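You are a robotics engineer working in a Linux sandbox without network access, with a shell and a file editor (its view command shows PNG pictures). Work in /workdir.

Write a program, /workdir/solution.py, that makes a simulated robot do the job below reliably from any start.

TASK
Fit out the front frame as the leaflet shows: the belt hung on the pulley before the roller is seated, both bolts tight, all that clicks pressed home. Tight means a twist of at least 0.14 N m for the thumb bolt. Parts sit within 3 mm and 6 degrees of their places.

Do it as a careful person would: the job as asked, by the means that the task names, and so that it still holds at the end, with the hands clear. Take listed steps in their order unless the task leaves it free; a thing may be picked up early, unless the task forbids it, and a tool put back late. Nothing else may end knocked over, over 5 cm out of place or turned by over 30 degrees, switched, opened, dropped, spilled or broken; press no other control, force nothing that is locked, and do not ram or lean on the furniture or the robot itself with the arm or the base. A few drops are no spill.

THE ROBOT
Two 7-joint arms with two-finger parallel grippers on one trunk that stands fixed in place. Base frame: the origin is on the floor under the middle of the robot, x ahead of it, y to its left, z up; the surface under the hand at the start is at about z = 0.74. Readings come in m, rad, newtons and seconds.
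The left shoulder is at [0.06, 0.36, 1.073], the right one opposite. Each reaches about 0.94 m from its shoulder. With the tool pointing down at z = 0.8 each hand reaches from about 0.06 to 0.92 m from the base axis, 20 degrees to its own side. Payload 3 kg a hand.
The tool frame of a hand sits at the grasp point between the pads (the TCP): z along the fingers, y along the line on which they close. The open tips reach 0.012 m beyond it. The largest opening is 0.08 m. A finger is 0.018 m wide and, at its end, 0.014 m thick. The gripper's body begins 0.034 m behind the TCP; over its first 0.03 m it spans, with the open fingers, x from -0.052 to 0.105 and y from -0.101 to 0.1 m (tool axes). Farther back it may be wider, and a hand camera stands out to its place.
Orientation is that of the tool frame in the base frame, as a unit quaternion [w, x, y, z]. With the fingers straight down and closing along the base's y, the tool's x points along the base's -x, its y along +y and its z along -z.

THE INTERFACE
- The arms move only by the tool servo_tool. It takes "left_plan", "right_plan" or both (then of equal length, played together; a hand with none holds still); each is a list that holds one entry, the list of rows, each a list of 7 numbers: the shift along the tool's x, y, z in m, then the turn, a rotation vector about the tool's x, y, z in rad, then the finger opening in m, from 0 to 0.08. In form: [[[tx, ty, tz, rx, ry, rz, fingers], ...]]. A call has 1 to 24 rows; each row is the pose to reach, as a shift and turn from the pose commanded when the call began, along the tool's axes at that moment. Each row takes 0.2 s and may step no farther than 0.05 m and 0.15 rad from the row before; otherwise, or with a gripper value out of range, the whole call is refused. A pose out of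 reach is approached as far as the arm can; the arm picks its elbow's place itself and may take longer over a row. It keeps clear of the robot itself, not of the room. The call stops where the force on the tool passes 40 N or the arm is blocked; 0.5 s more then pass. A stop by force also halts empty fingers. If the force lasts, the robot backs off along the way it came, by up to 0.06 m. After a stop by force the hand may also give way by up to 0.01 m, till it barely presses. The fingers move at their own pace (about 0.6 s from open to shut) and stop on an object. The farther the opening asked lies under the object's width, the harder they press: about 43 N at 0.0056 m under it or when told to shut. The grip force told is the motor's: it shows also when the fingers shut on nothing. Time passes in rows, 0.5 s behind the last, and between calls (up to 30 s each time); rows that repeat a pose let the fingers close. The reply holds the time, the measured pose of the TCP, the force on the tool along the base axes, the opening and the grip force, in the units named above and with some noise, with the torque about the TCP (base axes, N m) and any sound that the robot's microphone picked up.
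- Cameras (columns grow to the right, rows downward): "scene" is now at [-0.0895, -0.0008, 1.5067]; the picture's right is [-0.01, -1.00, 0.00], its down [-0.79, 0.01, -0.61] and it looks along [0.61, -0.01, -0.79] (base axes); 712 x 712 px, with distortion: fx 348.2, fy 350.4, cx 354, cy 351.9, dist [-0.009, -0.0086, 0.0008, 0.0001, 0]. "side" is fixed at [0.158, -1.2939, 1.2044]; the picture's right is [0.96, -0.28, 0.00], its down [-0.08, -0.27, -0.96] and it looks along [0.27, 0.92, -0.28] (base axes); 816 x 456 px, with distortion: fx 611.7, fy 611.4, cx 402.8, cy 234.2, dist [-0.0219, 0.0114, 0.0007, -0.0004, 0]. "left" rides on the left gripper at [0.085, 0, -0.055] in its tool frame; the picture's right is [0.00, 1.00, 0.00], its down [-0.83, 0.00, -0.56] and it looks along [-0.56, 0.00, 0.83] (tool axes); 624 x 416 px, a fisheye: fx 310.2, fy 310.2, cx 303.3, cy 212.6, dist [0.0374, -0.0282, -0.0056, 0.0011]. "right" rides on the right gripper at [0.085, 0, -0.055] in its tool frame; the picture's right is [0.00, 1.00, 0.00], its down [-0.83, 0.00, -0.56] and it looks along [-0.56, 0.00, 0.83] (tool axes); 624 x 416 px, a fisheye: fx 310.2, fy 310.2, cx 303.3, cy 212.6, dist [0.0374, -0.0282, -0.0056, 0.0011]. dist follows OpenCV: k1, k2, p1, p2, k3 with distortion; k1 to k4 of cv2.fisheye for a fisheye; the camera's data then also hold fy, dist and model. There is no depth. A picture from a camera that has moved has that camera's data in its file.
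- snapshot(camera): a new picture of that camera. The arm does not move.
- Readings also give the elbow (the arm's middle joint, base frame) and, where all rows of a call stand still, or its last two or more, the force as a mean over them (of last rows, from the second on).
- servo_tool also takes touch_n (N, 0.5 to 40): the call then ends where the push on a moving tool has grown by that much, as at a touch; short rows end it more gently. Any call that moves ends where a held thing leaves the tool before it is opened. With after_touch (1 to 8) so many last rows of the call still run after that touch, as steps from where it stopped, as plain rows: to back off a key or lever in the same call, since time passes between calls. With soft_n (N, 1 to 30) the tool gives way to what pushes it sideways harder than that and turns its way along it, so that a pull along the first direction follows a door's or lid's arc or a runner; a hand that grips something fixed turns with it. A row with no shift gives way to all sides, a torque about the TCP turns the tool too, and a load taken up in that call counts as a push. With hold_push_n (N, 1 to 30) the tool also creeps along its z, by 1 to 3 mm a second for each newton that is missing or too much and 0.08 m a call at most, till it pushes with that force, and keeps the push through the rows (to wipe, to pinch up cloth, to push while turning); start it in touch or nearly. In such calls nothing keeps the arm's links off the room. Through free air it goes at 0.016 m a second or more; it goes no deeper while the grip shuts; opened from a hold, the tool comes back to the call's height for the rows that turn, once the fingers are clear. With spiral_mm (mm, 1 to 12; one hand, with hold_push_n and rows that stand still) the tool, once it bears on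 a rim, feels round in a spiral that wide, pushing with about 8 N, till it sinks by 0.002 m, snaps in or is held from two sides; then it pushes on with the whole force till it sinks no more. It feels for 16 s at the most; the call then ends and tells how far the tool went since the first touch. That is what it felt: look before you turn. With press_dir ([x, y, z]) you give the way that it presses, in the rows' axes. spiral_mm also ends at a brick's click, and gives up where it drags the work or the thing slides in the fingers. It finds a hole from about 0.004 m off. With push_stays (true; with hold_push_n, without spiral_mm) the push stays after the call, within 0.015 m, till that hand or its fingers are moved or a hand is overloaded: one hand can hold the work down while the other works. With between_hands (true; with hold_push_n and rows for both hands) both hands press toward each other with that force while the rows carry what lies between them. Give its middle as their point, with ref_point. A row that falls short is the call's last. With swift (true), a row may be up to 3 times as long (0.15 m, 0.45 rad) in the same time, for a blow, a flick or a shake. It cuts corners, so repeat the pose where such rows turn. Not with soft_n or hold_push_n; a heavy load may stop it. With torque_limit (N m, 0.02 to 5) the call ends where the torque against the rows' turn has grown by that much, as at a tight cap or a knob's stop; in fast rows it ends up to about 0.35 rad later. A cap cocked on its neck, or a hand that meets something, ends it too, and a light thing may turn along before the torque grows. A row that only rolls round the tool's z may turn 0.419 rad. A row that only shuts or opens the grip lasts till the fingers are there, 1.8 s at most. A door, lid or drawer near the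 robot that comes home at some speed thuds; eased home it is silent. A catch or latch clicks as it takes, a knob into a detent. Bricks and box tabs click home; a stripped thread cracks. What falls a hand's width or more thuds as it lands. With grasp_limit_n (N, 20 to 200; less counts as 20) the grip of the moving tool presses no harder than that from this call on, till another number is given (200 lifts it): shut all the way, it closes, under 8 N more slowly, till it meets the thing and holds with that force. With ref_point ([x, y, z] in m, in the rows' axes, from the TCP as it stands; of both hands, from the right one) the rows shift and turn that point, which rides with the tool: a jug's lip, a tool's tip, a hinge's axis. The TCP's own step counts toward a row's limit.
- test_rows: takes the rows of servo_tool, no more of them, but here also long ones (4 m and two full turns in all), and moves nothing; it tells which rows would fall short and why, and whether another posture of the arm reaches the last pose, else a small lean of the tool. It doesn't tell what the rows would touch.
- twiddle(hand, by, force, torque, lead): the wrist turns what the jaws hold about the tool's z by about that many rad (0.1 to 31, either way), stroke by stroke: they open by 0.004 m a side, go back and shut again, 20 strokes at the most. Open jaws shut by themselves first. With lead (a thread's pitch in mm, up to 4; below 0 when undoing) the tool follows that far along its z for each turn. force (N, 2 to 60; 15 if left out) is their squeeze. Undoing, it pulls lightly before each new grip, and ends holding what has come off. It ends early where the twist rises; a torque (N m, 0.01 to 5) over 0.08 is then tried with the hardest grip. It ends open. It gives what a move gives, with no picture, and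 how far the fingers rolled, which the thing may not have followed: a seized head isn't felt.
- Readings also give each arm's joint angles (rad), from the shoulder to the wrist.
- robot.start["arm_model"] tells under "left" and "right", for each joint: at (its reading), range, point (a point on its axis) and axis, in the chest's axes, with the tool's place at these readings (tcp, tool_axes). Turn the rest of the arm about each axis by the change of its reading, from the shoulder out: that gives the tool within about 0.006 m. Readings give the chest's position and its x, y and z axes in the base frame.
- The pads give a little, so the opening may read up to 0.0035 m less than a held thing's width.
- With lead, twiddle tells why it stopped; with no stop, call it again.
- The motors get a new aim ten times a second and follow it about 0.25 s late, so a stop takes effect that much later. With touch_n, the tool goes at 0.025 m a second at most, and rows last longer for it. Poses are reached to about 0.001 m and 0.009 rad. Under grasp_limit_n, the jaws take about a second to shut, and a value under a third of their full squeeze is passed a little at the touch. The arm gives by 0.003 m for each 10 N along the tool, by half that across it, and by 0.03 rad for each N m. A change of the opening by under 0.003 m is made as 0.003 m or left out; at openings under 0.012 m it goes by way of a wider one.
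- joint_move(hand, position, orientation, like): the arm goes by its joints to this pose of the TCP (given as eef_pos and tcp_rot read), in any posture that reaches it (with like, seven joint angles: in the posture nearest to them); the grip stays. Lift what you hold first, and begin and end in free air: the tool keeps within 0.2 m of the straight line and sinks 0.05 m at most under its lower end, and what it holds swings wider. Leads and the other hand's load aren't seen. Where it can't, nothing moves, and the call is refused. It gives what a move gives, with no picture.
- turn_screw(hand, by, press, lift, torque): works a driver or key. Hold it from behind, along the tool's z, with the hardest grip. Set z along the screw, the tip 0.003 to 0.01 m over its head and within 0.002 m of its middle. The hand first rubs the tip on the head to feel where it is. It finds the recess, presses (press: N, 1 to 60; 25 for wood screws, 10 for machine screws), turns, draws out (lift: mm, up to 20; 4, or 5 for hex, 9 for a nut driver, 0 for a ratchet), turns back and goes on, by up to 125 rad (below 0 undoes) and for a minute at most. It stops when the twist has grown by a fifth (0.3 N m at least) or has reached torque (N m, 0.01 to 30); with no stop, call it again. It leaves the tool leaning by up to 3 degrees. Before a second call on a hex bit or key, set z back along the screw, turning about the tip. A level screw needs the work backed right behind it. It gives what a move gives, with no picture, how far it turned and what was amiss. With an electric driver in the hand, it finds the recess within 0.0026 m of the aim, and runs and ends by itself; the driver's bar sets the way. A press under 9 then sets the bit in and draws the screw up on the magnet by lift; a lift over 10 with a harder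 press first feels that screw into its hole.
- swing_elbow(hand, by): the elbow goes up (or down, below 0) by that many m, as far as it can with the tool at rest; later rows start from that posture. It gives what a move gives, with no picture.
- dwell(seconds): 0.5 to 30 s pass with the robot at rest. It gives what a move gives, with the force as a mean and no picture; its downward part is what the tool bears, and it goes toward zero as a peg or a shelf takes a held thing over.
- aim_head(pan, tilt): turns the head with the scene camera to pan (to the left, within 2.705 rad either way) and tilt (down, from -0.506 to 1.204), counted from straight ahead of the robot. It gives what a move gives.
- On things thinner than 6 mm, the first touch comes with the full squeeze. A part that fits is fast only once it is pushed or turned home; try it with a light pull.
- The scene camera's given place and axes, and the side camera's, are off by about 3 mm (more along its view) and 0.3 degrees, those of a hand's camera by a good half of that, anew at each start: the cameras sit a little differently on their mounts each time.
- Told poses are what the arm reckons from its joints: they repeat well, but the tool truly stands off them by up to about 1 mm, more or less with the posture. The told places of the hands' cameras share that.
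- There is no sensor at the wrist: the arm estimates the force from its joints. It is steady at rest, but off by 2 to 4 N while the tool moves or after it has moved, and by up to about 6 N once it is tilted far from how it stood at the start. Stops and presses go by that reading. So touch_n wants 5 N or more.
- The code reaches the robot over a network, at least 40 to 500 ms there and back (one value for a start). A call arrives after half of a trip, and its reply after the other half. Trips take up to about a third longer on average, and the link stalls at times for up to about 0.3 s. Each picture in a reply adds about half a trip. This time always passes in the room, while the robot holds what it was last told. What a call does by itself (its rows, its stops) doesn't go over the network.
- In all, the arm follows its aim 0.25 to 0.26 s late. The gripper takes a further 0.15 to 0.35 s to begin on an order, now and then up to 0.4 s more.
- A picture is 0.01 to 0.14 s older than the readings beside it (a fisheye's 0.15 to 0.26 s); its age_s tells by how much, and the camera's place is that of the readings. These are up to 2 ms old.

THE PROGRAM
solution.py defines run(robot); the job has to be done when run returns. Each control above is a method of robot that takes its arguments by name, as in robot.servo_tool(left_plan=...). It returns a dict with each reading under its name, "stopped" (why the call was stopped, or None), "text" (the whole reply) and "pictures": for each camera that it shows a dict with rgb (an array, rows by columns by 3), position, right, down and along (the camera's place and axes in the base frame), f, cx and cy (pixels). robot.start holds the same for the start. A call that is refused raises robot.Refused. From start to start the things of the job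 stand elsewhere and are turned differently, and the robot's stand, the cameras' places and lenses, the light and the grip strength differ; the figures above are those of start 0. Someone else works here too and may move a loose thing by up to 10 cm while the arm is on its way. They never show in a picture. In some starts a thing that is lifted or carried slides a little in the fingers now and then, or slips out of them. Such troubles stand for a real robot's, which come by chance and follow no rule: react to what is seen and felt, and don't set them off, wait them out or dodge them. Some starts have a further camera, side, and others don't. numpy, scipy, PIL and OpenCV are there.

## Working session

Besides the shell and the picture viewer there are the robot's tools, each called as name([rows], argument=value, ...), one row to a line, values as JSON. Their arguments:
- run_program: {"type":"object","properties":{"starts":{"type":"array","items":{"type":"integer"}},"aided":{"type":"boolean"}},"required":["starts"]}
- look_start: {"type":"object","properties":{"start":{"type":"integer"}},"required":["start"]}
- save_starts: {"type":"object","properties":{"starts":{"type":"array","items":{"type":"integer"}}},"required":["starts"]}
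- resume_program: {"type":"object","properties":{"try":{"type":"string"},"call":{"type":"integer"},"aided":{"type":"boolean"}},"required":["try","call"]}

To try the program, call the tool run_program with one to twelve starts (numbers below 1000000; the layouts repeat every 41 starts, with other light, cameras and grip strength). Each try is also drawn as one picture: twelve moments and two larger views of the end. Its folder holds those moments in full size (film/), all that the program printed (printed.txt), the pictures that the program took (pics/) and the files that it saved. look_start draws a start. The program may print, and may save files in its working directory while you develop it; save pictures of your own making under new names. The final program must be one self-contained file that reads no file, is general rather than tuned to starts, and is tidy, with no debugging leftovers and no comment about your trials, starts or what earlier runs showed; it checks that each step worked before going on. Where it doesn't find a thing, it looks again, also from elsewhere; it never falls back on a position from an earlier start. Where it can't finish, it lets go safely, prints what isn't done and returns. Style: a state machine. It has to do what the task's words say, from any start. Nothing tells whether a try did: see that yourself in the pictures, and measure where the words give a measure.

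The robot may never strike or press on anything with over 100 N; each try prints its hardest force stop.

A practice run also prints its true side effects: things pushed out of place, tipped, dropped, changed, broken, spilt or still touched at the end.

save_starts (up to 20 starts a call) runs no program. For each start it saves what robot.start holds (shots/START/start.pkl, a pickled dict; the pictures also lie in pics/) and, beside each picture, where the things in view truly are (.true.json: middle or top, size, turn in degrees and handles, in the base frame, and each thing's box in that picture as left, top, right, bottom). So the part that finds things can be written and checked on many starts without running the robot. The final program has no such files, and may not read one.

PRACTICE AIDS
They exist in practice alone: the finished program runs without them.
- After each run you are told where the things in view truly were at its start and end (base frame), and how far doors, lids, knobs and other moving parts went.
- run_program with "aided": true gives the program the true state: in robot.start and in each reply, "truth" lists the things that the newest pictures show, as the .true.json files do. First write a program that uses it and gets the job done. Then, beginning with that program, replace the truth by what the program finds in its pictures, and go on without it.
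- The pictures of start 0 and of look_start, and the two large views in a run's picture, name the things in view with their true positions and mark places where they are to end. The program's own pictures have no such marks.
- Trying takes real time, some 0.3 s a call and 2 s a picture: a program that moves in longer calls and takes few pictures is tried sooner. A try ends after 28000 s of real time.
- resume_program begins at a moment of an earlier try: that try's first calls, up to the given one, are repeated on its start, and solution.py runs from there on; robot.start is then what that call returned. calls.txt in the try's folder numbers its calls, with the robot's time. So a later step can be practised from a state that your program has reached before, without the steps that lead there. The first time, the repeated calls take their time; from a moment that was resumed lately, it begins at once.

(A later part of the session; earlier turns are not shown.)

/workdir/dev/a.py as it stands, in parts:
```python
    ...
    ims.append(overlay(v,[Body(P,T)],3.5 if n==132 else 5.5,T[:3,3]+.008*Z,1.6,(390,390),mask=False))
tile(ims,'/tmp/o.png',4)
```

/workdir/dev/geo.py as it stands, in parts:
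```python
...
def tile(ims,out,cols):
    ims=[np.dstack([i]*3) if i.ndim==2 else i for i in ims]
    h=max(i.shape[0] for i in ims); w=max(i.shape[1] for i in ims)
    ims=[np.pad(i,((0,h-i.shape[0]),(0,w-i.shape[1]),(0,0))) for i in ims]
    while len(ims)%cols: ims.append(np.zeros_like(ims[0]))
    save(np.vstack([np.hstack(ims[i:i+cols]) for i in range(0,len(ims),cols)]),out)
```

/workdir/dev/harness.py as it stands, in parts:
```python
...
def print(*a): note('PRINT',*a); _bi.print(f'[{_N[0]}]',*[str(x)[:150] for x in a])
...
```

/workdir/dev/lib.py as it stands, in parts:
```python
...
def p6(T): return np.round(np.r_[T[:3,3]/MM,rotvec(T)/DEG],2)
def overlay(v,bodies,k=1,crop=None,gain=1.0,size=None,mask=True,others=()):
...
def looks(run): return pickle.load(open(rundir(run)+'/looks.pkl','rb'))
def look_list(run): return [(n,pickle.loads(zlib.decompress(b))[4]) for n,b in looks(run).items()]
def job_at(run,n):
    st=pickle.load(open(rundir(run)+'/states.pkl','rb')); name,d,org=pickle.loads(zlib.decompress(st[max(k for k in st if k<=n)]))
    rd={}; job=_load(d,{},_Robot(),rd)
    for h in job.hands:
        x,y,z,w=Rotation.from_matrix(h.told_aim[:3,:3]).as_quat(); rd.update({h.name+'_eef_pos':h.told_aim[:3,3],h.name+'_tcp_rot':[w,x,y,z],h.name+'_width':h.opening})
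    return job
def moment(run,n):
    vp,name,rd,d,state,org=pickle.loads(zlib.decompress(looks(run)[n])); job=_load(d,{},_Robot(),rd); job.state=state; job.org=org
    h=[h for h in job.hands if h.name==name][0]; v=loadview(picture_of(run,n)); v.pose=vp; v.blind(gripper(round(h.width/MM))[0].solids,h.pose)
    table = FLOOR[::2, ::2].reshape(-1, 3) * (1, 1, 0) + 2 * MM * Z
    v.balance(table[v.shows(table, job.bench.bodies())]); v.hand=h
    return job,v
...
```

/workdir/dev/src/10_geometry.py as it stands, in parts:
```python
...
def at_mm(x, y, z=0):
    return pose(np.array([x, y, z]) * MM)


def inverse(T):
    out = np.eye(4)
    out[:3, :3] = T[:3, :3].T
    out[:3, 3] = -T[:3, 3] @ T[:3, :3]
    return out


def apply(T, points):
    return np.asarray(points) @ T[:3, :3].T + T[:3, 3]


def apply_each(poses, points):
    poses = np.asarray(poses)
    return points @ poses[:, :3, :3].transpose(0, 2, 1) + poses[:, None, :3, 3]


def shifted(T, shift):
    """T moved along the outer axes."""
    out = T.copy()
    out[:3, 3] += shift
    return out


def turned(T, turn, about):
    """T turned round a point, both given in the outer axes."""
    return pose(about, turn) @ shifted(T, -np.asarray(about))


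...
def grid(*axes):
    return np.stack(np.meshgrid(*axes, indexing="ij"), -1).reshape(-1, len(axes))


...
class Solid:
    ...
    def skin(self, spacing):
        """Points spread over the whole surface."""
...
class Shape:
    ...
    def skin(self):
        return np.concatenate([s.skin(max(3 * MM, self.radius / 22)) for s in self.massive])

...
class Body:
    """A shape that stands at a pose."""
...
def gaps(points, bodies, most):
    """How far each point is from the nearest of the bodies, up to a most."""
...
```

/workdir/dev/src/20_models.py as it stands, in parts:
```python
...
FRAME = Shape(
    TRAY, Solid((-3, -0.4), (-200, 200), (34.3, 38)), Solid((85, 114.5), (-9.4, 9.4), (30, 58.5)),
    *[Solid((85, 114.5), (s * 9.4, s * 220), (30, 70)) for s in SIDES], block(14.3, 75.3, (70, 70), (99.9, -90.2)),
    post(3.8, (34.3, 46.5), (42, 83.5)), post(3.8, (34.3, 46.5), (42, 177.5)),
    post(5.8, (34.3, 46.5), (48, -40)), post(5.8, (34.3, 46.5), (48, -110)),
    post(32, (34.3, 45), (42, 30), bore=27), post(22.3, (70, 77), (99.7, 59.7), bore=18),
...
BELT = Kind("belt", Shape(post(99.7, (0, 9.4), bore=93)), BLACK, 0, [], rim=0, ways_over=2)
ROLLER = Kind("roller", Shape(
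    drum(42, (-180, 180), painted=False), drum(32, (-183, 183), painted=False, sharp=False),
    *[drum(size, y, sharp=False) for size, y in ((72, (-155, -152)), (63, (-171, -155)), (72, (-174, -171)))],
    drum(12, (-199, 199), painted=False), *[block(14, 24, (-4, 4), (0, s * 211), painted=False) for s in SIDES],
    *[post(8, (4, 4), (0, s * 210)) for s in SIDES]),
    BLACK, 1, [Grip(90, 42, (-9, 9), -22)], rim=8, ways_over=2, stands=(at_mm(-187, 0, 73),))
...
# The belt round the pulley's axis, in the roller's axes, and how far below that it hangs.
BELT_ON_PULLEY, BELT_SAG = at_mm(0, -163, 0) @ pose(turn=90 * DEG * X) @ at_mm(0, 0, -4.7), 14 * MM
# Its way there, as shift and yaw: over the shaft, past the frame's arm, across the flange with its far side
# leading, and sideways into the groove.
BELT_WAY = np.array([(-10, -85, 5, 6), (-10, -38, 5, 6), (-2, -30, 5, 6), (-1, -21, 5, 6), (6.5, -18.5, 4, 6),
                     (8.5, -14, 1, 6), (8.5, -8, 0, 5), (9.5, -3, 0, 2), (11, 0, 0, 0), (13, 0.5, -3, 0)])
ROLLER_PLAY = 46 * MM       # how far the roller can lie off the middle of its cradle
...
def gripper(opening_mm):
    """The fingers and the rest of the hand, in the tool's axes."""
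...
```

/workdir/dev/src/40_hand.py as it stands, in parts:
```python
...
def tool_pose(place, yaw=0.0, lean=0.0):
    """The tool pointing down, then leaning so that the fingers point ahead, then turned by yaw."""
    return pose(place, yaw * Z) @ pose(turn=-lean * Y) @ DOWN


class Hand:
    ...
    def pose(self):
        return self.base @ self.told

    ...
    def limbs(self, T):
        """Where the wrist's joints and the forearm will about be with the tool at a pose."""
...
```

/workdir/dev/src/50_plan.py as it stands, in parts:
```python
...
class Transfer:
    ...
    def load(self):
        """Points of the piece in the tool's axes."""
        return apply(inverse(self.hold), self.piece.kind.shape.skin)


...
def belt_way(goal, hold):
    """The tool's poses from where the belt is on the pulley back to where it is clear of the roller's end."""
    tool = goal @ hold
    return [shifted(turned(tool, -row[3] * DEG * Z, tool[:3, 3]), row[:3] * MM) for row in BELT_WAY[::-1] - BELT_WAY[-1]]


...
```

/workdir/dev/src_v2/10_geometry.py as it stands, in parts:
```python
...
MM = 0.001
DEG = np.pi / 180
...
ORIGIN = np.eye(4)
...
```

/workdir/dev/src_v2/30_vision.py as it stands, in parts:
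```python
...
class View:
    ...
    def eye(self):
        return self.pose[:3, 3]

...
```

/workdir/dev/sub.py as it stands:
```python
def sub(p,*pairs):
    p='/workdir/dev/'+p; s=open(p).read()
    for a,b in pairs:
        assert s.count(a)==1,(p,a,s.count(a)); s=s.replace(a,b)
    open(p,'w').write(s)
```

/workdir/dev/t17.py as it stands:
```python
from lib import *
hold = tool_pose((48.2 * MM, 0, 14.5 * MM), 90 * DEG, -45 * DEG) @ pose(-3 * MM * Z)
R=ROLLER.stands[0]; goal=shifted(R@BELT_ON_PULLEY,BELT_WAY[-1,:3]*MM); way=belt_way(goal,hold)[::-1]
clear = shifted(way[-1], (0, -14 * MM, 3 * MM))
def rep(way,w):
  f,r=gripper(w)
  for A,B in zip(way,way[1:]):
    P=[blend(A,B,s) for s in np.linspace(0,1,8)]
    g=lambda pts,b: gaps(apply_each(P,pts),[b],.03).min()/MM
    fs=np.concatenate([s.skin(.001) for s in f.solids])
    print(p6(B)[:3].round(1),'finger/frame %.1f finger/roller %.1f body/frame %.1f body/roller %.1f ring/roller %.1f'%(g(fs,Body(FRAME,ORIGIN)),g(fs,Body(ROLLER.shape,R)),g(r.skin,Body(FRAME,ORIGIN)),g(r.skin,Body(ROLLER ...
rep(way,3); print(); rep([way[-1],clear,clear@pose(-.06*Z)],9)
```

```bash
cd /workdir/dev; export OMP_NUM_THREADS=1; python t17.py; grep -n -A12 "BELT_WAY\b" src_v2/20_models.py | head -30; grep -n -A22 "def hang" src_v2/60_job.py; for r in 018_start3 018_start5 018_start6; do grep -A22 "== HANG" ../runs/$r/log.txt | cut -c1-200 | head -24; done
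```

```text
[-148.8 -212.9   80.1] finger/frame 14.6 finger/roller 6.1 body/frame 30.0 body/roller 25.9 ring/roller 18.4
[-140.8 -204.9   80.1] finger/frame 6.7 finger/roller 6.1 body/frame 30.0 body/roller 19.7 ring/roller 9.4
[-139.8 -195.9   80.1] finger/frame 6.6 finger/roller 5.5 body/frame 23.7 body/roller 13.9 ring/roller 5.7
[-132.3 -193.4   79.1] finger/frame 0.9 finger/roller 4.3 body/frame 20.6 body/roller 11.8 ring/roller 3.3
[-130.3 -188.9   76.1] finger/frame 0.8 finger/roller 5.3 body/frame 15.2 body/roller 8.3 ring/roller 1.0
[-130.3 -182.9   75.1] finger/frame 0.8 finger/roller 5.4 body/frame 9.5 body/roller 7.3 ring/roller 1.0
[-129.3 -177.9   75.1] finger/frame 2.5 finger/roller 3.6 body/frame 6.3 body/roller 7.3 ring/roller 3.1
[-127.8 -174.9   75.1] finger/frame 6.0 finger/roller 2.6 body/frame 5.5 body/roller 7.3 ring/roller 3.1
[-125.8 -174.4   72.1] finger/frame 7.1 finger/roller 2.5 body/frame 2.3 body/roller 4.3 ring/roller 2.0

[-125.8 -188.4   75.1] finger/frame 0.4 finger/roller 1.8 body/frame 2.3 body/roller 4.3 ring/roller -0.8
[-125.8 -230.8  117.6] finger/frame 0.4 finger/roller 6.2 body/frame 9.7 body/roller 8.5 ring/roller -2.7
139:BELT_WAY = np.array([(-10, -80, 3), (-10, -35, 3), (-2, -22, 3), (3, -22, 3), (6, -17, 2), (7, -4, 1), (10, -1, 0),
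140-                     (13, 1, 0)]) * MM
141-
142-
143-def hanging_belt(roller):
144-    return shifted(roller @ BELT_ON_PULLEY, -BELT_SAG * Z)
145-
146-
147-# The leaflet's steps in their order, as the kind of part and its seat.
148-STEPS = [
149-    (MODULE, at_mm(42, 130.3, 34)), (CAPACITOR, at_mm(42, 30, 34)),
150-    (PAD, at_mm(48, -40, 34)), (PAD, at_mm(48, -110, 34)), (SENSOR, at_mm(15.8, -166.1, 34)),
151-    (BREAKER, at_mm(99.8, 59.8, 70)), (GROMMET, at_mm(99.8, 0, 58.5)), (SWITCH, at_mm(99.8, 119.8, 70)),
247:    def hang(self):
248-        """Thread the belt onto the pulley; where it catches, back out the same way."""
249-        hand, transfer = self.hand, self.transfer
250-        way = [shifted(transfer.goal, shift) @ transfer.hold for shift in BELT_WAY]
251-        if hand.feel(*way, pace=3 * MM):
252-            hand.move(*[tool for tool in way[::-1] if tool[1, 3] < hand.pose[1, 3]], way[0], pace=3 * MM)
253-            raise Hindered("it caught on its way")
254-        return State.RELEASE
255-
256-    def tighten(self):
257-        """Turn the bolt in short strokes, which keep the fingers off the roller, until its twist stops them."""
258-        hand, stops = self.hand, 0
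259-        head = apply(self.held if self.holding else self.seat, BOLT.shape.high * Z)
260-        middle = min((tool_pose(np.r_[head[:2], self.seat[2, 3] + 40 * MM], side * 90 * DEG) for side in SIDES),
261-                     key=hand.strain)
262-        if self.holding:
263-            hand.move(shifted(middle, (hand.pose - middle)[2, 3] * Z) @ pose(turn=BOLT_SWEEP / 2 * Z), pace=SLOW)
264-        hand.set_fingers(self.transfer.width + 7 * MM)
265-        self.holding = False
266-        for count in range(BOLT_STROKES[1]):
267-            stops += hand.stroke(middle, BOLT_SWEEP, BOLT_TORQUE) and count >= BOLT_STROKES[0]
268-            if stops == 4:
269-                break
== HANG belt after #276 try 1 cpu 83 wall 713
   #277 servo_tool right rows=24 touch_n=8 t=731 p=[-147.1, -204.6, 79.9] F=[-1, -2, 0] w=2.0 g=45 
   #278 servo_tool right rows=24 touch_n=8 t=737 p=[-128.5, -171.5, 76.5] F=[-6, -1, -1] w=2.0 g=45 
   #279 servo_tool right rows=3 touch_n=8 t=738 p=[-128.3, -170.9, 76.7] F=[-6, 0, 0] w=2.0 g=45 
== RELEASE belt after #279 try 1 cpu 83 wall 729
   #280 servo_tool right rows=5 t=740 p=[-129.4, -170.5, 76.8] F=[-3, 0, 0] w=8.8 g=1 
   #281 servo_tool right rows=18 t=744 p=[-126.2, -221.2, 125.7] F=[-2, 0, -1] w=8.2 g=0 
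== INSPECT belt after #281 try 1 cpu 83 wall 735
   #282 servo_tool right rows=8 t=747 p=[-126.3, -221.2, 125.7] F=[-2, 0, -1] w=79.9 g=0 
   #283 snapshot right  
      TRUE drive roller [-187.0, -1.0, 73.0] yaw -90.00 tilt 18 [0.768, 0.859]
      TRUE ribbed belt [-188.0, -164.0, 59.0] yaw 180.00 tilt 90 [0.748, 0.851]
  seen [-0.2, 0.1, 1.5, -0.0, 1.2, 0.0] 1.79 0.74
== ADVANCE belt after #283 try 1 cpu 83 wall 738
== CHOOSE roller after #283 try 0 cpu 83 wall 738
== APPROACH roller after #283 try 1 cpu 83 wall 739 | right cost 1.33 piece [-187.0, 0.3, 73.0, 0.0, 0.0, 0.0] hold [-0.0, -22.0, 3.0, 0.0, -0.0, 90.0] open 54.00 way 2 
   #284 test_rows right rows=4 every row is in reach
   #285 servo_tool right rows=14 t=751 p=[-186.8, -169.8, 143.3] F=[0, 0, 0] w=79.9 g=0 
   #286 snapshot right  
      TRUE drive roller [-187.0, -1.0, 73.0] yaw -90.00 tilt 18 [0.768, 0.859]
      TRUE ribbed belt [-188.0, -164.0, 59.0] yaw 180.00 tilt 90 [0.748, 0.851]
  seen [0.0, -1.4, 0.0, 0.0, 0.0, 0.0] 1.24 1.00
== GRASP roller after #286 try 1 cpu 83 wall 743
== HANG belt after #283 try 1 cpu 86 wall 738
   #284 servo_tool right rows=24 touch_n=8 t=751 p=[-146.9, -209.2, 75.3] F=[-1, -2, -1] w=2.1 g=39 
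   #285 servo_tool right rows=24 touch_n=8 t=754 p=[-133.0, -194.0, 74.6] F=[1, 0, -1] w=2.1 g=38 stopped in row 14 (right hand): TOUCH
   #286 servo_tool right rows=24 t=760 p=[-144.9, -230.3, 75.9] F=[1, -1, -1] w=2.1 g=38 
   #287 servo_tool right rows=15 t=763 p=[-145.4, -259.8, 75.8] F=[0, 0, -2] w=2.1 g=38 
PRINT belt, hang: it caught on its way
== RECOVER belt after #287 try 1 cpu 86 wall 758
   #288 servo_tool right rows=6 t=765 p=[-145.6, -259.8, 96.0] F=[-1, 0, -2] w=2.1 g=38 
== CARRY belt after #288 try 2 cpu 86 wall 760
   #289 servo_tool right rows=8 t=767 p=[-147.1, -258.7, 75.7] F=[0, -1, -2] w=2.1 g=38 
   #290 snapshot right  
      TRUE drive roller [-187.0, 0.0, 73.0] yaw -90.00 tilt 0 [0.777, 0.849]
      TRUE ribbed belt [-195.0, -244.0, 77.0] yaw 1.00 tilt 91 [0.748, 0.885]
held 1.61 0.56 [0.2, -0.3, 0.3, -0.0, -0.4, -0.2] 1.65 0.56 [0.8, -0.3, 0.7, 0.0, -2.3, -0.0]
== HANG belt after #290 try 2 cpu 88 wall 766
   #291 servo_tool right rows=24 touch_n=8 t=774 p=[-144.0, -208.0, 75.6] F=[-1, -1, -1] w=2.1 g=38 
   #292 servo_tool right rows=24 touch_n=8 t=777 p=[-133.8, -197.0, 75.1] F=[-3, -2, -2] w=2.1 g=38 stopped in row 11 (right hand): TOUCH
   #293 servo_tool right rows=24 t=782 p=[-142.6, -239.1, 76.6] F=[0, 0, -2] w=2.1 g=38 
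   #294 servo_tool right rows=12 t=786 p=[-143.6, -260.0, 76.2] F=[0, 0, -2] w=2.1 g=38 
PRINT belt, hang: it caught on its way
== RECOVER belt after #294 try 2 cpu 88 wall 784
   #295 servo_tool right rows=6 t=787 p=[-144.0, -259.9, 96.1] F=[0, 0, -3] w=2.1 g=38 
== CARRY belt after #295 try 3 cpu 88 wall 786
   #296 servo_tool right rows=8 t=790 p=[-145.4, -259.7, 76.4] F=[0, -1, -3] w=2.1 g=38 
== HANG belt after #250 try 1 cpu 66 wall 683
   #251 servo_tool right rows=24 touch_n=8 t=718 p=[-145.2, -202.2, 77.6] F=[1, -1, -1] w=2.5 g=32 
   #252 servo_tool right rows=24 touch_n=8 t=723 p=[-125.5, -171.6, 74.7] F=[0, -2, 1] w=2.5 g=31 
== RELEASE belt after #252 try 1 cpu 66 wall 697
   #253 servo_tool right rows=5 t=725 p=[-125.5, -171.6, 74.7] F=[0, -2, 1] w=9.1 g=0 
   #254 servo_tool right rows=18 t=730 p=[-125.4, -220.8, 124.2] F=[0, 0, 0] w=9.0 g=0 
== INSPECT belt after #254 try 1 cpu 66 wall 703
   #255 servo_tool right rows=8 t=733 p=[-125.4, -220.7, 124.2] F=[0, 0, -1] w=80.0 g=0 
   #256 snapshot right  
      TRUE drive roller [-187.0, 0.0, 73.0] yaw -90.00 tilt 0 [0.777, 0.849]
      TRUE ribbed belt [-187.0, -163.0, 60.0] yaw 0.00 tilt 90 [0.742, 0.857]
  seen [-0.3, 0.1, -0.3, -0.0, 1.3, 0.0] 1.69 0.75
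== ADVANCE belt after #256 try 1 cpu 66 wall 708
== CHOOSE roller after #256 try 0 cpu 66 wall 708
== APPROACH roller after #256 try 1 cpu 66 wall 708 | right cost 1.33 piece [-187.0, 0.3, 73.0, 0.0, 0.0, 0.0] hold [-0.0, -22.0, 3.0, 0.0, -0.0, 90.0] open 54.00 way 2 
   #257 test_rows right rows=4 every row is in reach
   #258 servo_tool right rows=14 t=738 p=[-186.5, -170.1, 143.1] F=[1, -1, 0] w=80.0 g=0 
   #259 snapshot right  
      TRUE drive roller [-187.0, 0.0, 73.0] yaw -90.00 tilt 0 [0.777, 0.849]
      TRUE ribbed belt [-187.0, -163.0, 60.0] yaw 0.00 tilt 90 [0.742, 0.857]
  seen [0.0, 0.0, 0.0, 0.0, 0.0, 0.0] 1.52 1.00
== GRASP roller after #259 try 1 cpu 66 wall 712
   #260 servo_tool right rows=12 t=742 p=[-187.1, -21.8, 145.3] F=[0, 0, -1] w=54.0 g=0 
```

```bash
cd /workdir/dev; export OMP_NUM_THREADS=1; cat > t18.py <<'EOF'
from lib import *
for s in range(0,40):
    st=pickle.load(open(f'/workdir/shots/{s}/start.pkl','rb'))
    print(s,np.round(st['chest position'],3),np.round(st['arm_model']['right']['point'][0],3),end=' | ' if s%3<2 else '\n')
print()
st=pickle.load(open(f'/workdir/shots/0/start.pkl','rb')); print(st['arm_model']['right'])
hold = tool_pose((48.2 * MM, 0, 14.5 * MM), 90 * DEG, -45 * DEG) @ pose(-3 * MM * Z)
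R=ROLLER.stands[0]
job=job_at('018_start5',290); h=job.hands[1]
for a in (0,8,15,22,30,40):
    out=[]
    for row in BELT_WAY[[0,3,5,-1]]:
        T=shifted(R@BELT_ON_PULLEY@hold,row[:3]*MM); T=turned(T,-a*DEG*Y,R[:3,3])
        out.append(round(np.linalg.norm(h.limbs(T)[1]-h.shoulder),3))
    print(a,out,p6(T)[:3],T[:3,2])
n=[n for n,s in look_list('018_start5') if n==290][0]
j,v=moment('018_start5',290); print(j.readings['right_joint angles'])
EOF
python t18.py
```

```text
0 [-0.   -0.    1.07] [ 0.06 -0.36  0.  ] | 1 [-0.    0.    1.07] [ 0.06 -0.36  0.  ] | 2 [-0.   -0.    1.07] [ 0.06 -0.36  0.  ]
3 [ 0.   -0.    1.07] [ 0.06 -0.36  0.  ] | 4 [0.   0.   1.07] [ 0.06 -0.36  0.  ] | 5 [0.   0.   1.07] [ 0.06 -0.36  0.  ]
6 [0.   0.   1.07] [ 0.06 -0.36  0.  ] | 7 [-0.   -0.    1.07] [ 0.06 -0.36  0.  ] | 8 [0.   0.   1.07] [ 0.06 -0.36  0.  ]
9 [-0.    0.    1.07] [ 0.06 -0.36  0.  ] | 10 [-0.    0.    1.07] [ 0.06 -0.36  0.  ] | 11 [-0.    0.    1.07] [ 0.06 -0.36  0.  ]
12 [0.   0.   1.07] [ 0.06 -0.36  0.  ] | 13 [-0.   -0.    1.07] [ 0.06 -0.36  0.  ] | 14 [-0.   -0.    1.07] [ 0.06 -0.36  0.  ]
15 [-0.    0.    1.07] [ 0.06 -0.36  0.  ] | 16 [0.   0.   1.07] [ 0.06 -0.36  0.  ] | 17 [0.   0.   1.07] [ 0.06 -0.36  0.  ]
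18 [ 0.   -0.    1.07] [ 0.06 -0.36  0.  ] | 19 [0.   0.   1.07] [ 0.06 -0.36  0.  ] | 20 [ 0.   -0.    1.07] [ 0.06 -0.36  0.  ]
21 [0.   0.   1.07] [ 0.06 -0.36  0.  ] | 22 [-0.   -0.    1.07] [ 0.06 -0.36  0.  ] | 23 [0.   0.   1.07] [ 0.06 -0.36  0.  ]
24 [-0.   -0.    1.07] [ 0.06 -0.36  0.  ] | 25 [-0.    0.    1.07] [ 0.06 -0.36  0.  ] | 26 [-0.    0.    1.07] [ 0.06 -0.36  0.  ]
27 [0.   0.   1.07] [ 0.06 -0.36  0.  ] | 28 [0.   0.   1.07] [ 0.06 -0.36  0.  ] | 29 [-0.    0.    1.07] [ 0.06 -0.36  0.  ]
30 [-0.   -0.    1.07] [ 0.06 -0.36  0.  ] | 31 [ 0.   -0.    1.07] [ 0.06 -0.36  0.  ] | 32 [0.   0.   1.07] [ 0.06 -0.36  0.  ]
33 [-0.    0.    1.07] [ 0.06 -0.36  0.  ] | 34 [ 0.   -0.    1.07] [ 0.06 -0.36  0.  ] | 35 [-0.   -0.    1.07] [ 0.06 -0.36  0.  ]
36 [-0.   -0.    1.07] [ 0.06 -0.36  0.  ] | 37 [-0.   -0.    1.07] [ 0.06 -0.36  0.  ] | 38 [-0.    0.    1.07] [ 0.06 -0.36  0.  ]
39 [0.   0.   1.07] [ 0.06 -0.36  0.  ] | 
{'at': [0.19513, -0.29217, 0.13945, 2.46545, 0.04782, 0.96429, 0.30055], 'range': [[-2.86234, 2.86234], [-1.72788, 1.72788], [-2.86234, 2.86234], [0.10472, 3.03687], [-2.86234, 2.86234], [-0.57596, 3.12414], [-3.64774, 2.07694]], 'point': [[0.06, -0.36, 0.0], [0.06, -0.36, 0.0], [-0.0293, -0.3776, 0.3026], [0.0452, -0.3512, 0.3261], [0.3905, -0.2398, 0.1756], [0.3905, -0.2398, 0.1756], [0.4747, -0.2137, 0.0688]], 'axis': [[0.0, 0.0, 1.0], [-0.1939, 0.981, 0.0], [-0.2826, -0.0558, 0.9576], [-0.3226, 0.9457, -0.04], [0.7857, 0.244, -0.5685], [-0.297, 0.9549, -0.0007], [0.002, -0.0001, -1.0]], 'slides': [False, False, False, False, False, False, False], 'tcp': [0.4749, -0.2137, -0.0312], 'tool_axes': [[-1.0, -0.001, -0.002], [-0.001, 1.0, -0.0001], [0.002, -0.0001, -1.0]]}
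0 [np.float64(0.232), np.float64(0.238), np.float64(0.249), np.float64(0.256)] [-125.8  -174.42   72.12] [-0.    0.71 -0.71]
8 [np.float64(0.213), np.float64(0.22), np.float64(0.231), np.float64(0.239)] [-126.27 -174.42   80.65] [ 0.1   0.71 -0.7 ]
15 [np.float64(0.198), np.float64(0.206), np.float64(0.216), np.float64(0.225)] [-127.66 -174.42   87.99] [ 0.18  0.71 -0.68]
22 [np.float64(0.186), np.float64(0.195), np.float64(0.204), np.float64(0.213)] [-129.93 -174.42   95.11] [ 0.26  0.71 -0.66]
30 [np.float64(0.175), np.float64(0.185), np.float64(0.194), np.float64(0.203)] [-133.56 -174.42  102.84] [ 0.35  0.71 -0.61]
40 [np.float64(0.168), np.float64(0.18), np.float64(0.187), np.float64(0.196)] [-139.55 -174.42  111.67] [ 0.45  0.71 -0.54]
[-1.681, 0.836, 1.138, 2.96, -0.524, 0.243, -1.573]
```

```bash
cd /workdir/dev; export OMP_NUM_THREADS=1; cat > t18.py <<'EOF'
from lib import *
from scipy.optimize import minimize
hold = tool_pose((48.2 * MM, 0, 14.5 * MM), 90 * DEG, -45 * DEG) @ pose(-3 * MM * Z)
R=ROLLER.stands[0]; T0=R@BELT_ON_PULLEY@hold
job=job_at('018_start5',290); h=job.hands[1]
F,RB=Body(FRAME,ORIGIN),Body(ROLLER.shape,R)
f,r=gripper(3); fs=np.concatenate([s.skin(.0015) for s in f.solids]); ring=apply(inverse(hold),BELT.shape.solids[0].skin(.0015))
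def T_of(y,p): return shifted(turned(T0,np.array(p[2:])*DEG,T0[:3,3]),np.array([p[0],y,p[1]])*MM)
def cl(T):
    g=lambda pts,b: gaps(apply(T,pts),[b],.008).min()/MM
    return np.array([g(fs,F),g(fs,RB),g(r.skin,F),g(r.skin,RB),g(ring,RB),g(ring,F)]), np.linalg.norm(h.limbs(T)[1]-h.shoulder)
for use in ([0,1,0],[0,1,1]):
  p=np.array([-8,3,0,0,0.]); print(use)
  for y in (-85,-45,-38,-32,-27,-23,-20,-17,-14,-11,-8,-5,-2,0):
    m=np.r_[1,1,use]
    def cost(q):
        c,d=cl(T_of(y,q*m)); return np.log(np.exp(-2*np.minimum(c,6)).sum())/2+max(.226-d,0)*1000+.003*((q-p)**2).sum()+.002*(q[2:]**2).sum()
    p=minimize(cost,p,method='Nelder-Mead',options=dict(initial_simplex=p+np.vstack([np.zeros(5),np.eye(5)*[3,3,2,-4,-3]]),maxfev=250)).x*m
    c,d=cl(T_of(y,p)); print(y,p.round(1),c.round(1),round(d,3))
EOF
python t18.py
```

```text
[0, 1, 0]
-85 [-8.  3.  0.  0.  0.] [8. 8. 8. 8. 8. 8.] 0.235
-45 [-8.  3.  0.  0.  0.] [8. 8. 8. 8. 8. 8.] 0.232
-38 [-8.  3.  0.  0.  0.] [8. 8. 8. 8. 8. 8.] 0.232
-32 [-8.  3.  0.  0.  0.] [8.  7.2 8.  8.  8.  8. ] 0.232
-27 [-8.  3.  0.  0.  0.] [8.  7.2 8.  8.  8.  8. ] 0.232
-23 [-6.2  3.2  0.  -0.1  0. ] [8. 6. 8. 8. 8. 8.] 0.234
-20 [-5.4  3.3  0.  -0.1 -0. ] [8.  6.  8.  8.  6.3 8. ] 0.235
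-17 [-4.7  2.9 -0.  -0.3 -0. ] [7.8 3.1 8.  8.  5.7 8. ] 0.236
-14 [-4.7  2.9  0.  -0.2 -0. ] [7.8 0.1 8.  8.  5.5 8. ] 0.236
-11 [-4.7  2.9  0.  -0.1 -0. ] [ 8.  -1.1  8.   8.   5.7  8. ] 0.236
-8 [-1.8  3.2  0.  -0.1 -0. ] [ 8.  -1.   8.   8.   7.5  8. ] 0.239
-5 [-1.8  3.2  0.  -0.1  0. ] [ 8.  -1.1  8.   8.   7.3  8. ] 0.24
-2 [-1.8  3.2  0.  -0.1  0. ] [ 8.  -1.2  8.   8.   7.3  8. ] 0.24
0 [-1.8  3.2 -0.  -0.   0. ] [ 8.  -1.4  8.   8.   7.9  8. ] 0.24
[0, 1, 1]
-85 [-8.  3.  0.  0.  0.] [8. 8. 8. 8. 8. 8.] 0.235
-45 [-8.  3.  0.  0.  0.] [8. 8. 8. 8. 8. 8.] 0.232
-38 [-8.  3.  0.  0.  0.] [8. 8. 8. 8. 8. 8.] 0.232
-32 [-8.  3.  0.  0.  0.] [8.  7.2 8.  8.  8.  8. ] 0.232
-27 [-8.  3.  0.  0.  0.] [8.  7.2 8.  8.  8.  8. ] 0.232
-23 [-6.3  3.2  0.  -0.1 -0.1] [8. 6. 8. 8. 8. 8.] 0.233
-20 [-5.4  3.3 -0.  -0.1 -0.2] [8.  6.  8.  8.  6.3 8. ] 0.234
-17 [ 2.9  5.  -0.  -0.3  9.3] [6.  5.4 8.  8.  8.  8. ] 0.26
-14 [10.7  5.9 -0.   0.2  6.4] [6.  6.1 8.  8.  6.1 8. ] 0.262
-11 [11.4  3.6  0.  -0.9  7.2] [6.7 6.  8.  8.  6.  8. ] 0.263
-8 [11.7  1.4  0.  -1.5  8.5] [7.1 6.  8.  8.  6.  8. ] 0.266
-5 [11.8  1.1 -0.  -1.2 10.4] [8.  6.  7.2 8.  6.  8. ] 0.271
-2 [11.6  1.  -0.  -1.  12.4] [8.  6.  6.7 8.  6.  8. ] 0.276
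0 [11.3  1.1  0.  -1.2 13.7] [8.  6.  6.8 8.  6.  8. ] 0.278
```

```bash
cd /workdir/dev; export OMP_NUM_THREADS=1; cat > t18.py <<'EOF'
from lib import *
from scipy.ndimage import label
import heapq
hold = tool_pose((48.2 * MM, 0, 14.5 * MM), 90 * DEG, -45 * DEG) @ pose(-3 * MM * Z)
R=ROLLER.stands[0]; T0=R@BELT_ON_PULLEY@hold
job=job_at('018_start5',290); h=job.hands[1]
F,RB=Body(FRAME,ORIGIN),Body(ROLLER.shape,R)
f,r=gripper(3); fs=np.concatenate([s.skin(.0025) for s in f.solids]); ring=apply(inverse(hold),BELT.shape.solids[0].skin(.003)); print(len(fs),len(ring),len(r.skin))
rs=r.skin[r.skin[:,2]>-.06]
def T_of(x,y,z,yaw,roll): return turned(shifted(turned(T0,yaw*DEG*Z,T0[:3,3]),np.array([x,y,z])*MM),-roll*DEG*Y,R[:3,3])
ax=[np.arange(-6,14.1,1),np.arange(-28,2.1,2),np.array([-3,0,3,6]),np.arange(-12,12.1,2),np.array([0,6,12])]
G=grid(*ax); out=[]
for b in np.array_split(G,len(G)//300):
    P=np.array([T_of(*g) for g in b]); g=lambda pts,bb: gaps(apply_each(P,pts),bb,.005).min(1)/MM
    d=np.array([np.linalg.norm(h.limbs(T)[1]-h.shoulder) for T in P])
    out.append(np.c_[g(fs,[F]),g(fs,[RB]),g(rs,[F,RB]),g(ring,[RB]),d])
out=np.concatenate(out); pickle.dump((ax,out),open('/tmp/belt.pkl','wb'))
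EOF
time python t18.py; cat > t19.py <<'EOF'
import pickle,numpy as np,heapq,itertools
from scipy.ndimage import label
ax,out=pickle.load(open('/tmp/belt.pkl','rb')); sh=[len(a) for a in ax]; O=out.reshape(*sh,-1)
for dmin,rolls in ((.228,3),(.222,3),(.2,1)):
    C=np.where(O[...,4]>dmin,O[...,:4].min(-1),-9)[...,:rolls]
    for th in np.arange(4,0,-.1):
        L,n=label(C>th,np.ones((3,)*5))
        a=set(L[:,0].ravel())-{0}; b=set(L[:,-2,:,6].ravel())-{0}
        if a&b: break
    print('dmin',dmin,'rolls',rolls,'clear',th)
    q=[(0,i,None) for i in map(tuple,np.argwhere(C>th)) if i[1]==0]; seen={}
    while q:
        c,i,p=heapq.heappop(q)
        if i in seen: continue
        seen[i]=p
        if i[1]==sh[1]-2 and i[3]==6: break
        for d in itertools.product((-1,0,1),repeat=5):
            j=tuple(np.add(i,d))
            if all(0<=a<b for a,b in zip(j,C.shape)) and j not in seen and C[j]>th: heapq.heappush(q,(c+np.linalg.norm(d)*(1+3*(5-C[j])**2),j,i))
    P=[]
    while i: P.append(i); i=seen[i]
    for i in P[::-1]: print([float(a[k]) for a,k in zip(ax,i)],O[i].round(3))
EOF
time python t19.py
```

```text
2084 936 2770
dmin 0.228 rolls 3 clear 2.699999999999999
[10.0, -28.0, 0.0, 6.0, 12.0] [4.706 5.    5.    5.    0.231]
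[10.0, -26.0, 0.0, 6.0, 12.0] [5.    5.    5.    5.    0.231]
[10.0, -24.0, 0.0, 6.0, 12.0] [5.    5.    5.    5.    0.232]
[10.0, -22.0, 0.0, 6.0, 12.0] [5.    5.    5.    5.    0.232]
[10.0, -20.0, 0.0, 6.0, 12.0] [5.    5.    5.    5.    0.232]
[10.0, -18.0, 0.0, 6.0, 6.0] [5.    5.    5.    5.    0.247]
[10.0, -16.0, 0.0, 6.0, 6.0] [5.    5.    5.    5.    0.247]
[10.0, -14.0, 0.0, 6.0, 6.0] [5.    5.    5.    5.    0.247]
[10.0, -12.0, 0.0, 6.0, 6.0] [5.    4.735 5.    5.    0.247]
[10.0, -10.0, 0.0, 6.0, 6.0] [5.    4.735 5.    4.83  0.248]
[9.0, -8.0, 0.0, 6.0, 6.0] [5.    3.916 5.    3.907 0.247]
[8.0, -6.0, 0.0, 4.0, 6.0] [5.    3.478 5.    3.845 0.243]
[8.0, -4.0, 0.0, 2.0, 6.0] [5.    3.717 5.    3.276 0.24 ]
[8.0, -2.0, 3.0, 0.0, 6.0] [5.    3.186 5.    2.706 0.235]
[9.0, 0.0, 6.0, 0.0, 6.0] [5.    3.623 5.    3.302 0.235]
dmin 0.222 rolls 3 clear 2.699999999999999
[10.0, -28.0, 0.0, 6.0, 12.0] [4.706 5.    5.    5.    0.231]
[10.0, -26.0, 0.0, 6.0, 12.0] [5.    5.    5.    5.    0.231]
[10.0, -24.0, 0.0, 6.0, 12.0] [5.    5.    5.    5.    0.232]
[10.0, -22.0, 0.0, 6.0, 12.0] [5.    5.    5.    5.    0.232]
[10.0, -20.0, 0.0, 6.0, 12.0] [5.    5.    5.    5.    0.232]
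[10.0, -18.0, 0.0, 6.0, 6.0] [5.    5.    5.    5.    0.247]
[10.0, -16.0, 0.0, 6.0, 6.0] [5.    5.    5.    5.    0.247]
[10.0, -14.0, 0.0, 6.0, 6.0] [5.    5.    5.    5.    0.247]
[10.0, -12.0, 0.0, 6.0, 6.0] [5.    4.735 5.    5.    0.247]
[10.0, -10.0, 0.0, 6.0, 6.0] [5.    4.735 5.    4.83  0.248]
[9.0, -8.0, 0.0, 6.0, 6.0] [5.    3.916 5.    3.907 0.247]
[8.0, -6.0, 0.0, 4.0, 6.0] [5.    3.478 5.    3.845 0.243]
[8.0, -4.0, 0.0, 2.0, 6.0] [5.    3.717 5.    3.276 0.24 ]
[8.0, -2.0, 3.0, 0.0, 6.0] [5.    3.186 5.    2.706 0.235]
[9.0, 0.0, 6.0, 0.0, 6.0] [5.    3.623 5.    3.302 0.235]
dmin 0.2 rolls 1 clear 2.699999999999999
[0.0, -28.0, 6.0, 10.0, 0.0] [5.    5.    5.    5.    0.259]
[0.0, -26.0, 6.0, 10.0, 0.0] [5.    5.    5.    5.    0.259]
[0.0, -24.0, 6.0, 10.0, 0.0] [5.    5.    5.    5.    0.259]
[1.0, -22.0, 6.0, 10.0, 0.0] [4.925 5.    5.    5.    0.26 ]
[2.0, -20.0, 6.0, 10.0, 0.0] [5.    5.    5.    5.    0.261]
[3.0, -18.0, 6.0, 10.0, 0.0] [5.    5.    5.    5.    0.262]
[4.0, -18.0, 6.0, 10.0, 0.0] [5.    5.    5.    5.    0.263]
[5.0, -18.0, 6.0, 10.0, 0.0] [5.    5.    5.    5.    0.264]
[6.0, -16.0, 6.0, 10.0, 0.0] [5.    5.    5.    5.    0.265]
[7.0, -16.0, 6.0, 10.0, 0.0] [5.    5.    5.    5.    0.266]
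[8.0, -16.0, 6.0, 10.0, 0.0] [5.    5.    5.    5.    0.267]
[9.0, -16.0, 6.0, 10.0, 0.0] [5.    5.    5.    5.    0.268]
[10.0, -14.0, 6.0, 10.0, 0.0] [5.    5.    5.    5.    0.269]
[11.0, -12.0, 3.0, 8.0, 0.0] [5.    5.    5.    5.    0.267]
[11.0, -10.0, 3.0, 8.0, 0.0] [5.    5.    5.    5.    0.267]
[11.0, -8.0, 0.0, 8.0, 0.0] [5.    5.    5.    5.    0.268]
[10.0, -8.0, 0.0, 8.0, 0.0] [5.    4.325 5.    5.    0.267]
[9.0, -8.0, 0.0, 6.0, 0.0] [5.    3.916 5.    3.907 0.262]
[8.0, -6.0, 0.0, 4.0, 0.0] [5.    3.478 5.    3.845 0.257]
[8.0, -4.0, 0.0, 2.0, 0.0] [5.    3.717 5.    3.276 0.254]
[8.0, -2.0, 3.0, 0.0, 0.0] [5.    3.186 5.    2.706 0.249]
[9.0, 0.0, 6.0, 0.0, 0.0] [5.    3.623 5.    3.302 0.249]
real	0m50.738s
user	0m49.033s
sys	0m1.680s

real	0m27.912s
user	0m27.843s
sys	0m0.056s
```

```bash
cd /workdir/dev; export OMP_NUM_THREADS=1; python - <<'EOF'
from sub import sub
sub('src/20_models.py',
('''BELT_ON_PULLEY, BELT_SAG = at_mm(0, -163, 0) @ pose(turn=90 * DEG * X) @ at_mm(0, 0, -4.7), 14 * MM
# Its way there, as shift and yaw: over the shaft, past the frame's arm, across the flange with its far side
# leading, and sideways into the groove.
BELT_WAY = np.array([(-10, -85, 5, 6), (-10, -38, 5, 6), (-2, -30, 5, 6), (-1, -21, 5, 6), (6.5, -18.5, 4, 6),
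                     (8.5, -14, 1, 6), (8.5, -8, 0, 5), (9.5, -3, 0, 2), (11, 0, 0, 0), (13, 0.5, -3, 0)])''',
'''BELT_ON_PULLEY = pose(-163 * MM * Y, -6 * DEG * Y) @ pose(turn=90 * DEG * X) @ at_mm(0, 0, -4.7)
BELT_SAG = 14 * MM
# Its way there, as shift and yaw: over the shaft, past the frame's arm, across the flange with the held side
# leading, and sideways into the groove.
BELT_WAY = np.array([(-6, -80, 4, 8), (-6, -36, 4, 8), (2, -23, 4, 8), (10, -16, 4, 8), (10, -9, 1, 7),
                     (8.3, -5.5, 1, 4), (8, -1, 1, 0.5), (9, 0.5, 1, 0), (12.5, 0.5, -2, 0)])'''))
sub('src/50_plan.py',('turned(tool, -row[3] * DEG * Z','turned(tool, row[3] * DEG * Z'))
EOF
python t17.py
```

```text
[-145.3 -210.9   84.2] finger/frame 10.8 finger/roller 13.8 body/frame 30.0 body/roller 30.0 ring/roller 20.7
[-137.3 -197.9   84.2] finger/frame 5.6 finger/roller 10.9 body/frame 23.2 body/roller 22.4 ring/roller 12.2
[-129.3 -190.9   84.2] finger/frame 6.0 finger/roller 6.5 body/frame 21.2 body/roller 17.7 ring/roller 10.3
[-129.3 -183.9   81.2] finger/frame 9.2 finger/roller 4.6 body/frame 15.3 body/roller 9.8 ring/roller 5.2
[-131.  -180.4   81.2] finger/frame 11.6 finger/roller 3.9 body/frame 14.8 body/roller 6.8 ring/roller 2.9
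[-131.3 -175.9   81.2] finger/frame 13.0 finger/roller 1.9 body/frame 14.5 body/roller 6.8 ring/roller 2.9
[-130.3 -174.4   81.2] finger/frame 14.8 finger/roller 1.8 body/frame 14.3 body/roller 6.8 ring/roller 3.2
[-126.8 -174.4   78.2] finger/frame 13.2 finger/roller 1.8 body/frame 10.8 body/roller 3.8 ring/roller 2.7

[-126.8 -188.4   81.2] finger/frame 6.8 finger/roller 1.7 body/frame 10.8 body/roller 3.8 ring/roller -0.8
[-131.2 -230.8  123.3] finger/frame 6.8 finger/roller 5.7 body/frame 19.6 body/roller 7.8 ring/roller -2.1
```

```bash
cd /workdir/dev; export OMP_NUM_THREADS=1; python - <<'EOF'
from sub import sub
sub('src/20_models.py',('(8.3, -5.5, 1, 4), (8, -1, 1, 0.5), (9, 0.5, 1, 0), (12.5, 0.5, -2, 0)])','(8.3, -6, 1, 4), (8.3, -2, 1, -1), (10, -1, 1, -1), (12.5, 0, -2, 0)])'))
EOF
python t17.py; cat exp7.py | head -40; ls ../shots/1/pics; python - <<'EOF'
import json
j=json.load(open('/workdir/shots/1/pics/000_scene.true.json')) if 0 else None
import glob
f=glob.glob('/workdir/shots/1/pics/*scene.true.json')[0]; j=json.load(open(f)); j=j if isinstance(j,list) else j['things']
print(j[0]); print([t['name'] for t in j])
EOF
```

```text
[-145.3 -210.9   84.2] finger/frame 10.8 finger/roller 13.8 body/frame 30.0 body/roller 30.0 ring/roller 20.7
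[-137.3 -197.9   84.2] finger/frame 5.6 finger/roller 10.9 body/frame 23.2 body/roller 22.4 ring/roller 12.2
[-129.3 -190.9   84.2] finger/frame 6.0 finger/roller 6.5 body/frame 21.2 body/roller 17.7 ring/roller 10.3
[-129.3 -183.9   81.2] finger/frame 9.2 finger/roller 4.6 body/frame 15.3 body/roller 9.8 ring/roller 5.2
[-131.  -180.9   81.2] finger/frame 11.6 finger/roller 3.8 body/frame 15.0 body/roller 6.8 ring/roller 2.9
[-131.  -176.9   81.2] finger/frame 12.8 finger/roller 2.3 body/frame 14.8 body/roller 6.8 ring/roller 2.6
[-129.3 -175.9   81.2] finger/frame 13.8 finger/roller 2.3 body/frame 14.5 body/roller 6.8 ring/roller 2.7
[-126.8 -174.9   78.2] finger/frame 12.8 finger/roller 2.5 body/frame 10.8 body/roller 3.8 ring/roller 2.7

[-126.8 -188.9   81.2] finger/frame 6.5 finger/roller 1.8 body/frame 10.8 body/roller 3.8 ring/roller -1.3
[-131.2 -231.4  123.3] finger/frame 6.5 finger/roller 5.7 body/frame 19.8 body/roller 8.1 ring/roller -2.1
def experiment(job,state):
    _CUR[0]='X'; hand=job.hands[1]
    p=hand.pose[:3,3]; a=42*DEG
    hand.move(tool_pose(p,90*DEG-a),pace=SLOW); hand.set_fingers(31*MM)
    mid=tool_pose((p[0],p[1],94*MM),90*DEG); hand.move(mid@pose(turn=a*Z),pace=SLOW); stops=0
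    for k in range(70):
        rolls=[mid@pose(turn=t*Z) for t in np.linspace(-a,a,5)]
        poses=[hand.aim]+rolls[3::-1]+rolls[:1]+rolls+rolls[-1:]
        plan=hand.plan(poses)
        for row,w in zip(plan['right_plan'][0],[31*MM]*6+[0]*6): row[6]=w
        r=hand.call('servo_tool',**plan,torque_limit=0.25); note('   torque',r['right_wrist_torque'],p6(inverse(mid)@hand.pose))
        hand.told_aim=inverse(hand.base)@poses[-1]
        if r['stopped']:
            stops+=1; hand.forget_aim(); hand.set_fingers(31*MM); hand.move(rolls[-1],pace=SLOW)
        else: stops=0
        if k%12==11 or stops==4:
            hand.set_fingers(31*MM); v=job.bench.look(hand); B=at_mm(-60,-210,55)
            s=sights_of(Body(BOLT.shape,B),[v],job.bench.bodies()); T,sc=best_shift(s,B,grid(0,0,ticks(9*MM,.25*MM))); note('  bolt',p6(T),sc)
        if stops==4: break
    hand.move(shifted(mid,50*MM*Z),pace=SLOW); job.bench.look(hand)
000_left.json
000_left.png
000_left.true.json
000_right.json
000_right.png
000_right.true.json
000_scene.json
000_scene.png
000_scene.true.json
000_side.json
000_side.png
000_side.true.json
{'name': 'drive roller', 'centre': [0.313, -0.015, 0.813], 'size': [0.446, 0.072, 0.072], 'yaw': -90.0, 'tilt': 0, 'foot_top_z': [0.777, 0.849], 'box': [253, 391, 439, 422]}
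['drive roller', 'ribbed belt', 'frame wheel', 'motor pad', 'frame wheel', 'motor pad', 'finned power module', 'capacitor', 'cord grommet', 'wheel hood', 'deck cushion', 'corner bumper', 'thumb bolt', 'wheel hood', 'deck cushion', 'corner bumper']
```

```bash
cd /workdir/dev; export OMP_NUM_THREADS=1; cat > t20.py <<'EOF'
from lib import *
import lib; lib.note=lambda *a:0
ims=[]
for run in ('018_start3','018_start6','018_start10'):
    for n,s in look_list(run):
        if s in('APPROACH','CARRY'):
            vp,name,rd,d,state,org=pickle.loads(zlib.decompress(looks(run)[n]))
            try: job,v=moment(run,n) if 'BOLT' in str(d[3]['steps'][2][0]) or 'ROLLER' in str(d[3]['steps'][2][0]) else (None,None)
            except Exception as e: print(e); continue
            if job and len(ims)<4*(1+('018_start3','018_start6','018_start10').index(run)): ims.append(cv2.resize(overlay(v,[],1,mask=False),None,fx=.75,fy=.75,interpolation=cv2.INTER_AREA))
tile(ims,'/tmp/o.png',4)
EOF
python t20.py; grep -h "left the\|PRINT" ../runs/018*/log.txt | grep PRINT | sed 's/[0-9]\+/N/g' | sort | uniq -c | sort -rn | cut -c1-150 | head -40
```

```text
     11 PRINT motor pad, grasp: the fingers closed to N mm
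     10 PRINT SKIPPED wheel
      7 PRINT switch, approach: it is out of reach
      7 PRINT SKIPPED switch
      6 PRINT wheel, carry: the arm did not arrive
      6 PRINT roller, recover: the arm fell short
      6 PRINT cushion, approach: it is out of reach
      6 PRINT cord grommet, approach: it is out of reach
      6 PRINT belt, recover: the arm fell short
      6 PRINT SKIPPED belt
      5 PRINT SKIPPED cord grommet
      4 PRINT SKIPPED motor pad
      4 PRINT SKIPPED hood
      4 PRINT SKIPPED breaker
      3 PRINT wheel, recover: the arm did not arrive
      3 PRINT hood, approach: the arm did not arrive
      3 PRINT belt, hang: it caught on its way
      3 PRINT SKIPPED roller
      2 PRINT wheel, approach: it is out of reach
      2 PRINT roller, approach: it is out of reach
      2 PRINT power module, grasp: the fingers closed to N mm
      2 PRINT hood, approach: it is out of reach
      2 PRINT cord grommet, grasp: the fingers closed to N mm
      2 PRINT belt, carry: the arm fell short
      2 PRINT SKIPPED thumb bolt
      2 PRINT SKIPPED sensor
      2 PRINT SKIPPED power module
      2 PRINT Not done: ['breaker', 'cord grommet', 'switch']
      1 PRINT wheel, search: stopped in row N (right hand): the force on the tool passed its limit at N N (the readings are from after the stop); the 
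      1 PRINT wheel, grasp: stopped in row N (right hand): the held thing left the tool; the commanded pose is now the measured one
      1 PRINT wheel, carry: stopped in row N (left hand): the held thing left the tool; the commanded pose is now the measured one
      1 PRINT wheel, approach: stopped in row N (right hand): the force on the tool passed its limit at N N (the readings are from after the stop); th
      1 PRINT thumb bolt, insert: it does not sink into its seat
      1 PRINT thumb bolt, grasp: the hand met something on its way down
      1 PRINT thumb bolt, carry: stopped in row N (left hand): the held thing left the tool; the commanded pose is now the measured one
      1 PRINT switch, grasp: the fingers closed to N mm
      1 PRINT switch, approach: stopped in row N (right hand): the held thing left the tool; the commanded pose is now the measured one
      1 PRINT sensor, carry: stopped in row N (left hand): the held thing left the tool; the commanded pose is now the measured one
      1 PRINT sensor, approach: it is out of reach
      1 PRINT power module, recover: stopped in row N (right hand): the held thing left the tool; the commanded pose is now the measured one
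```

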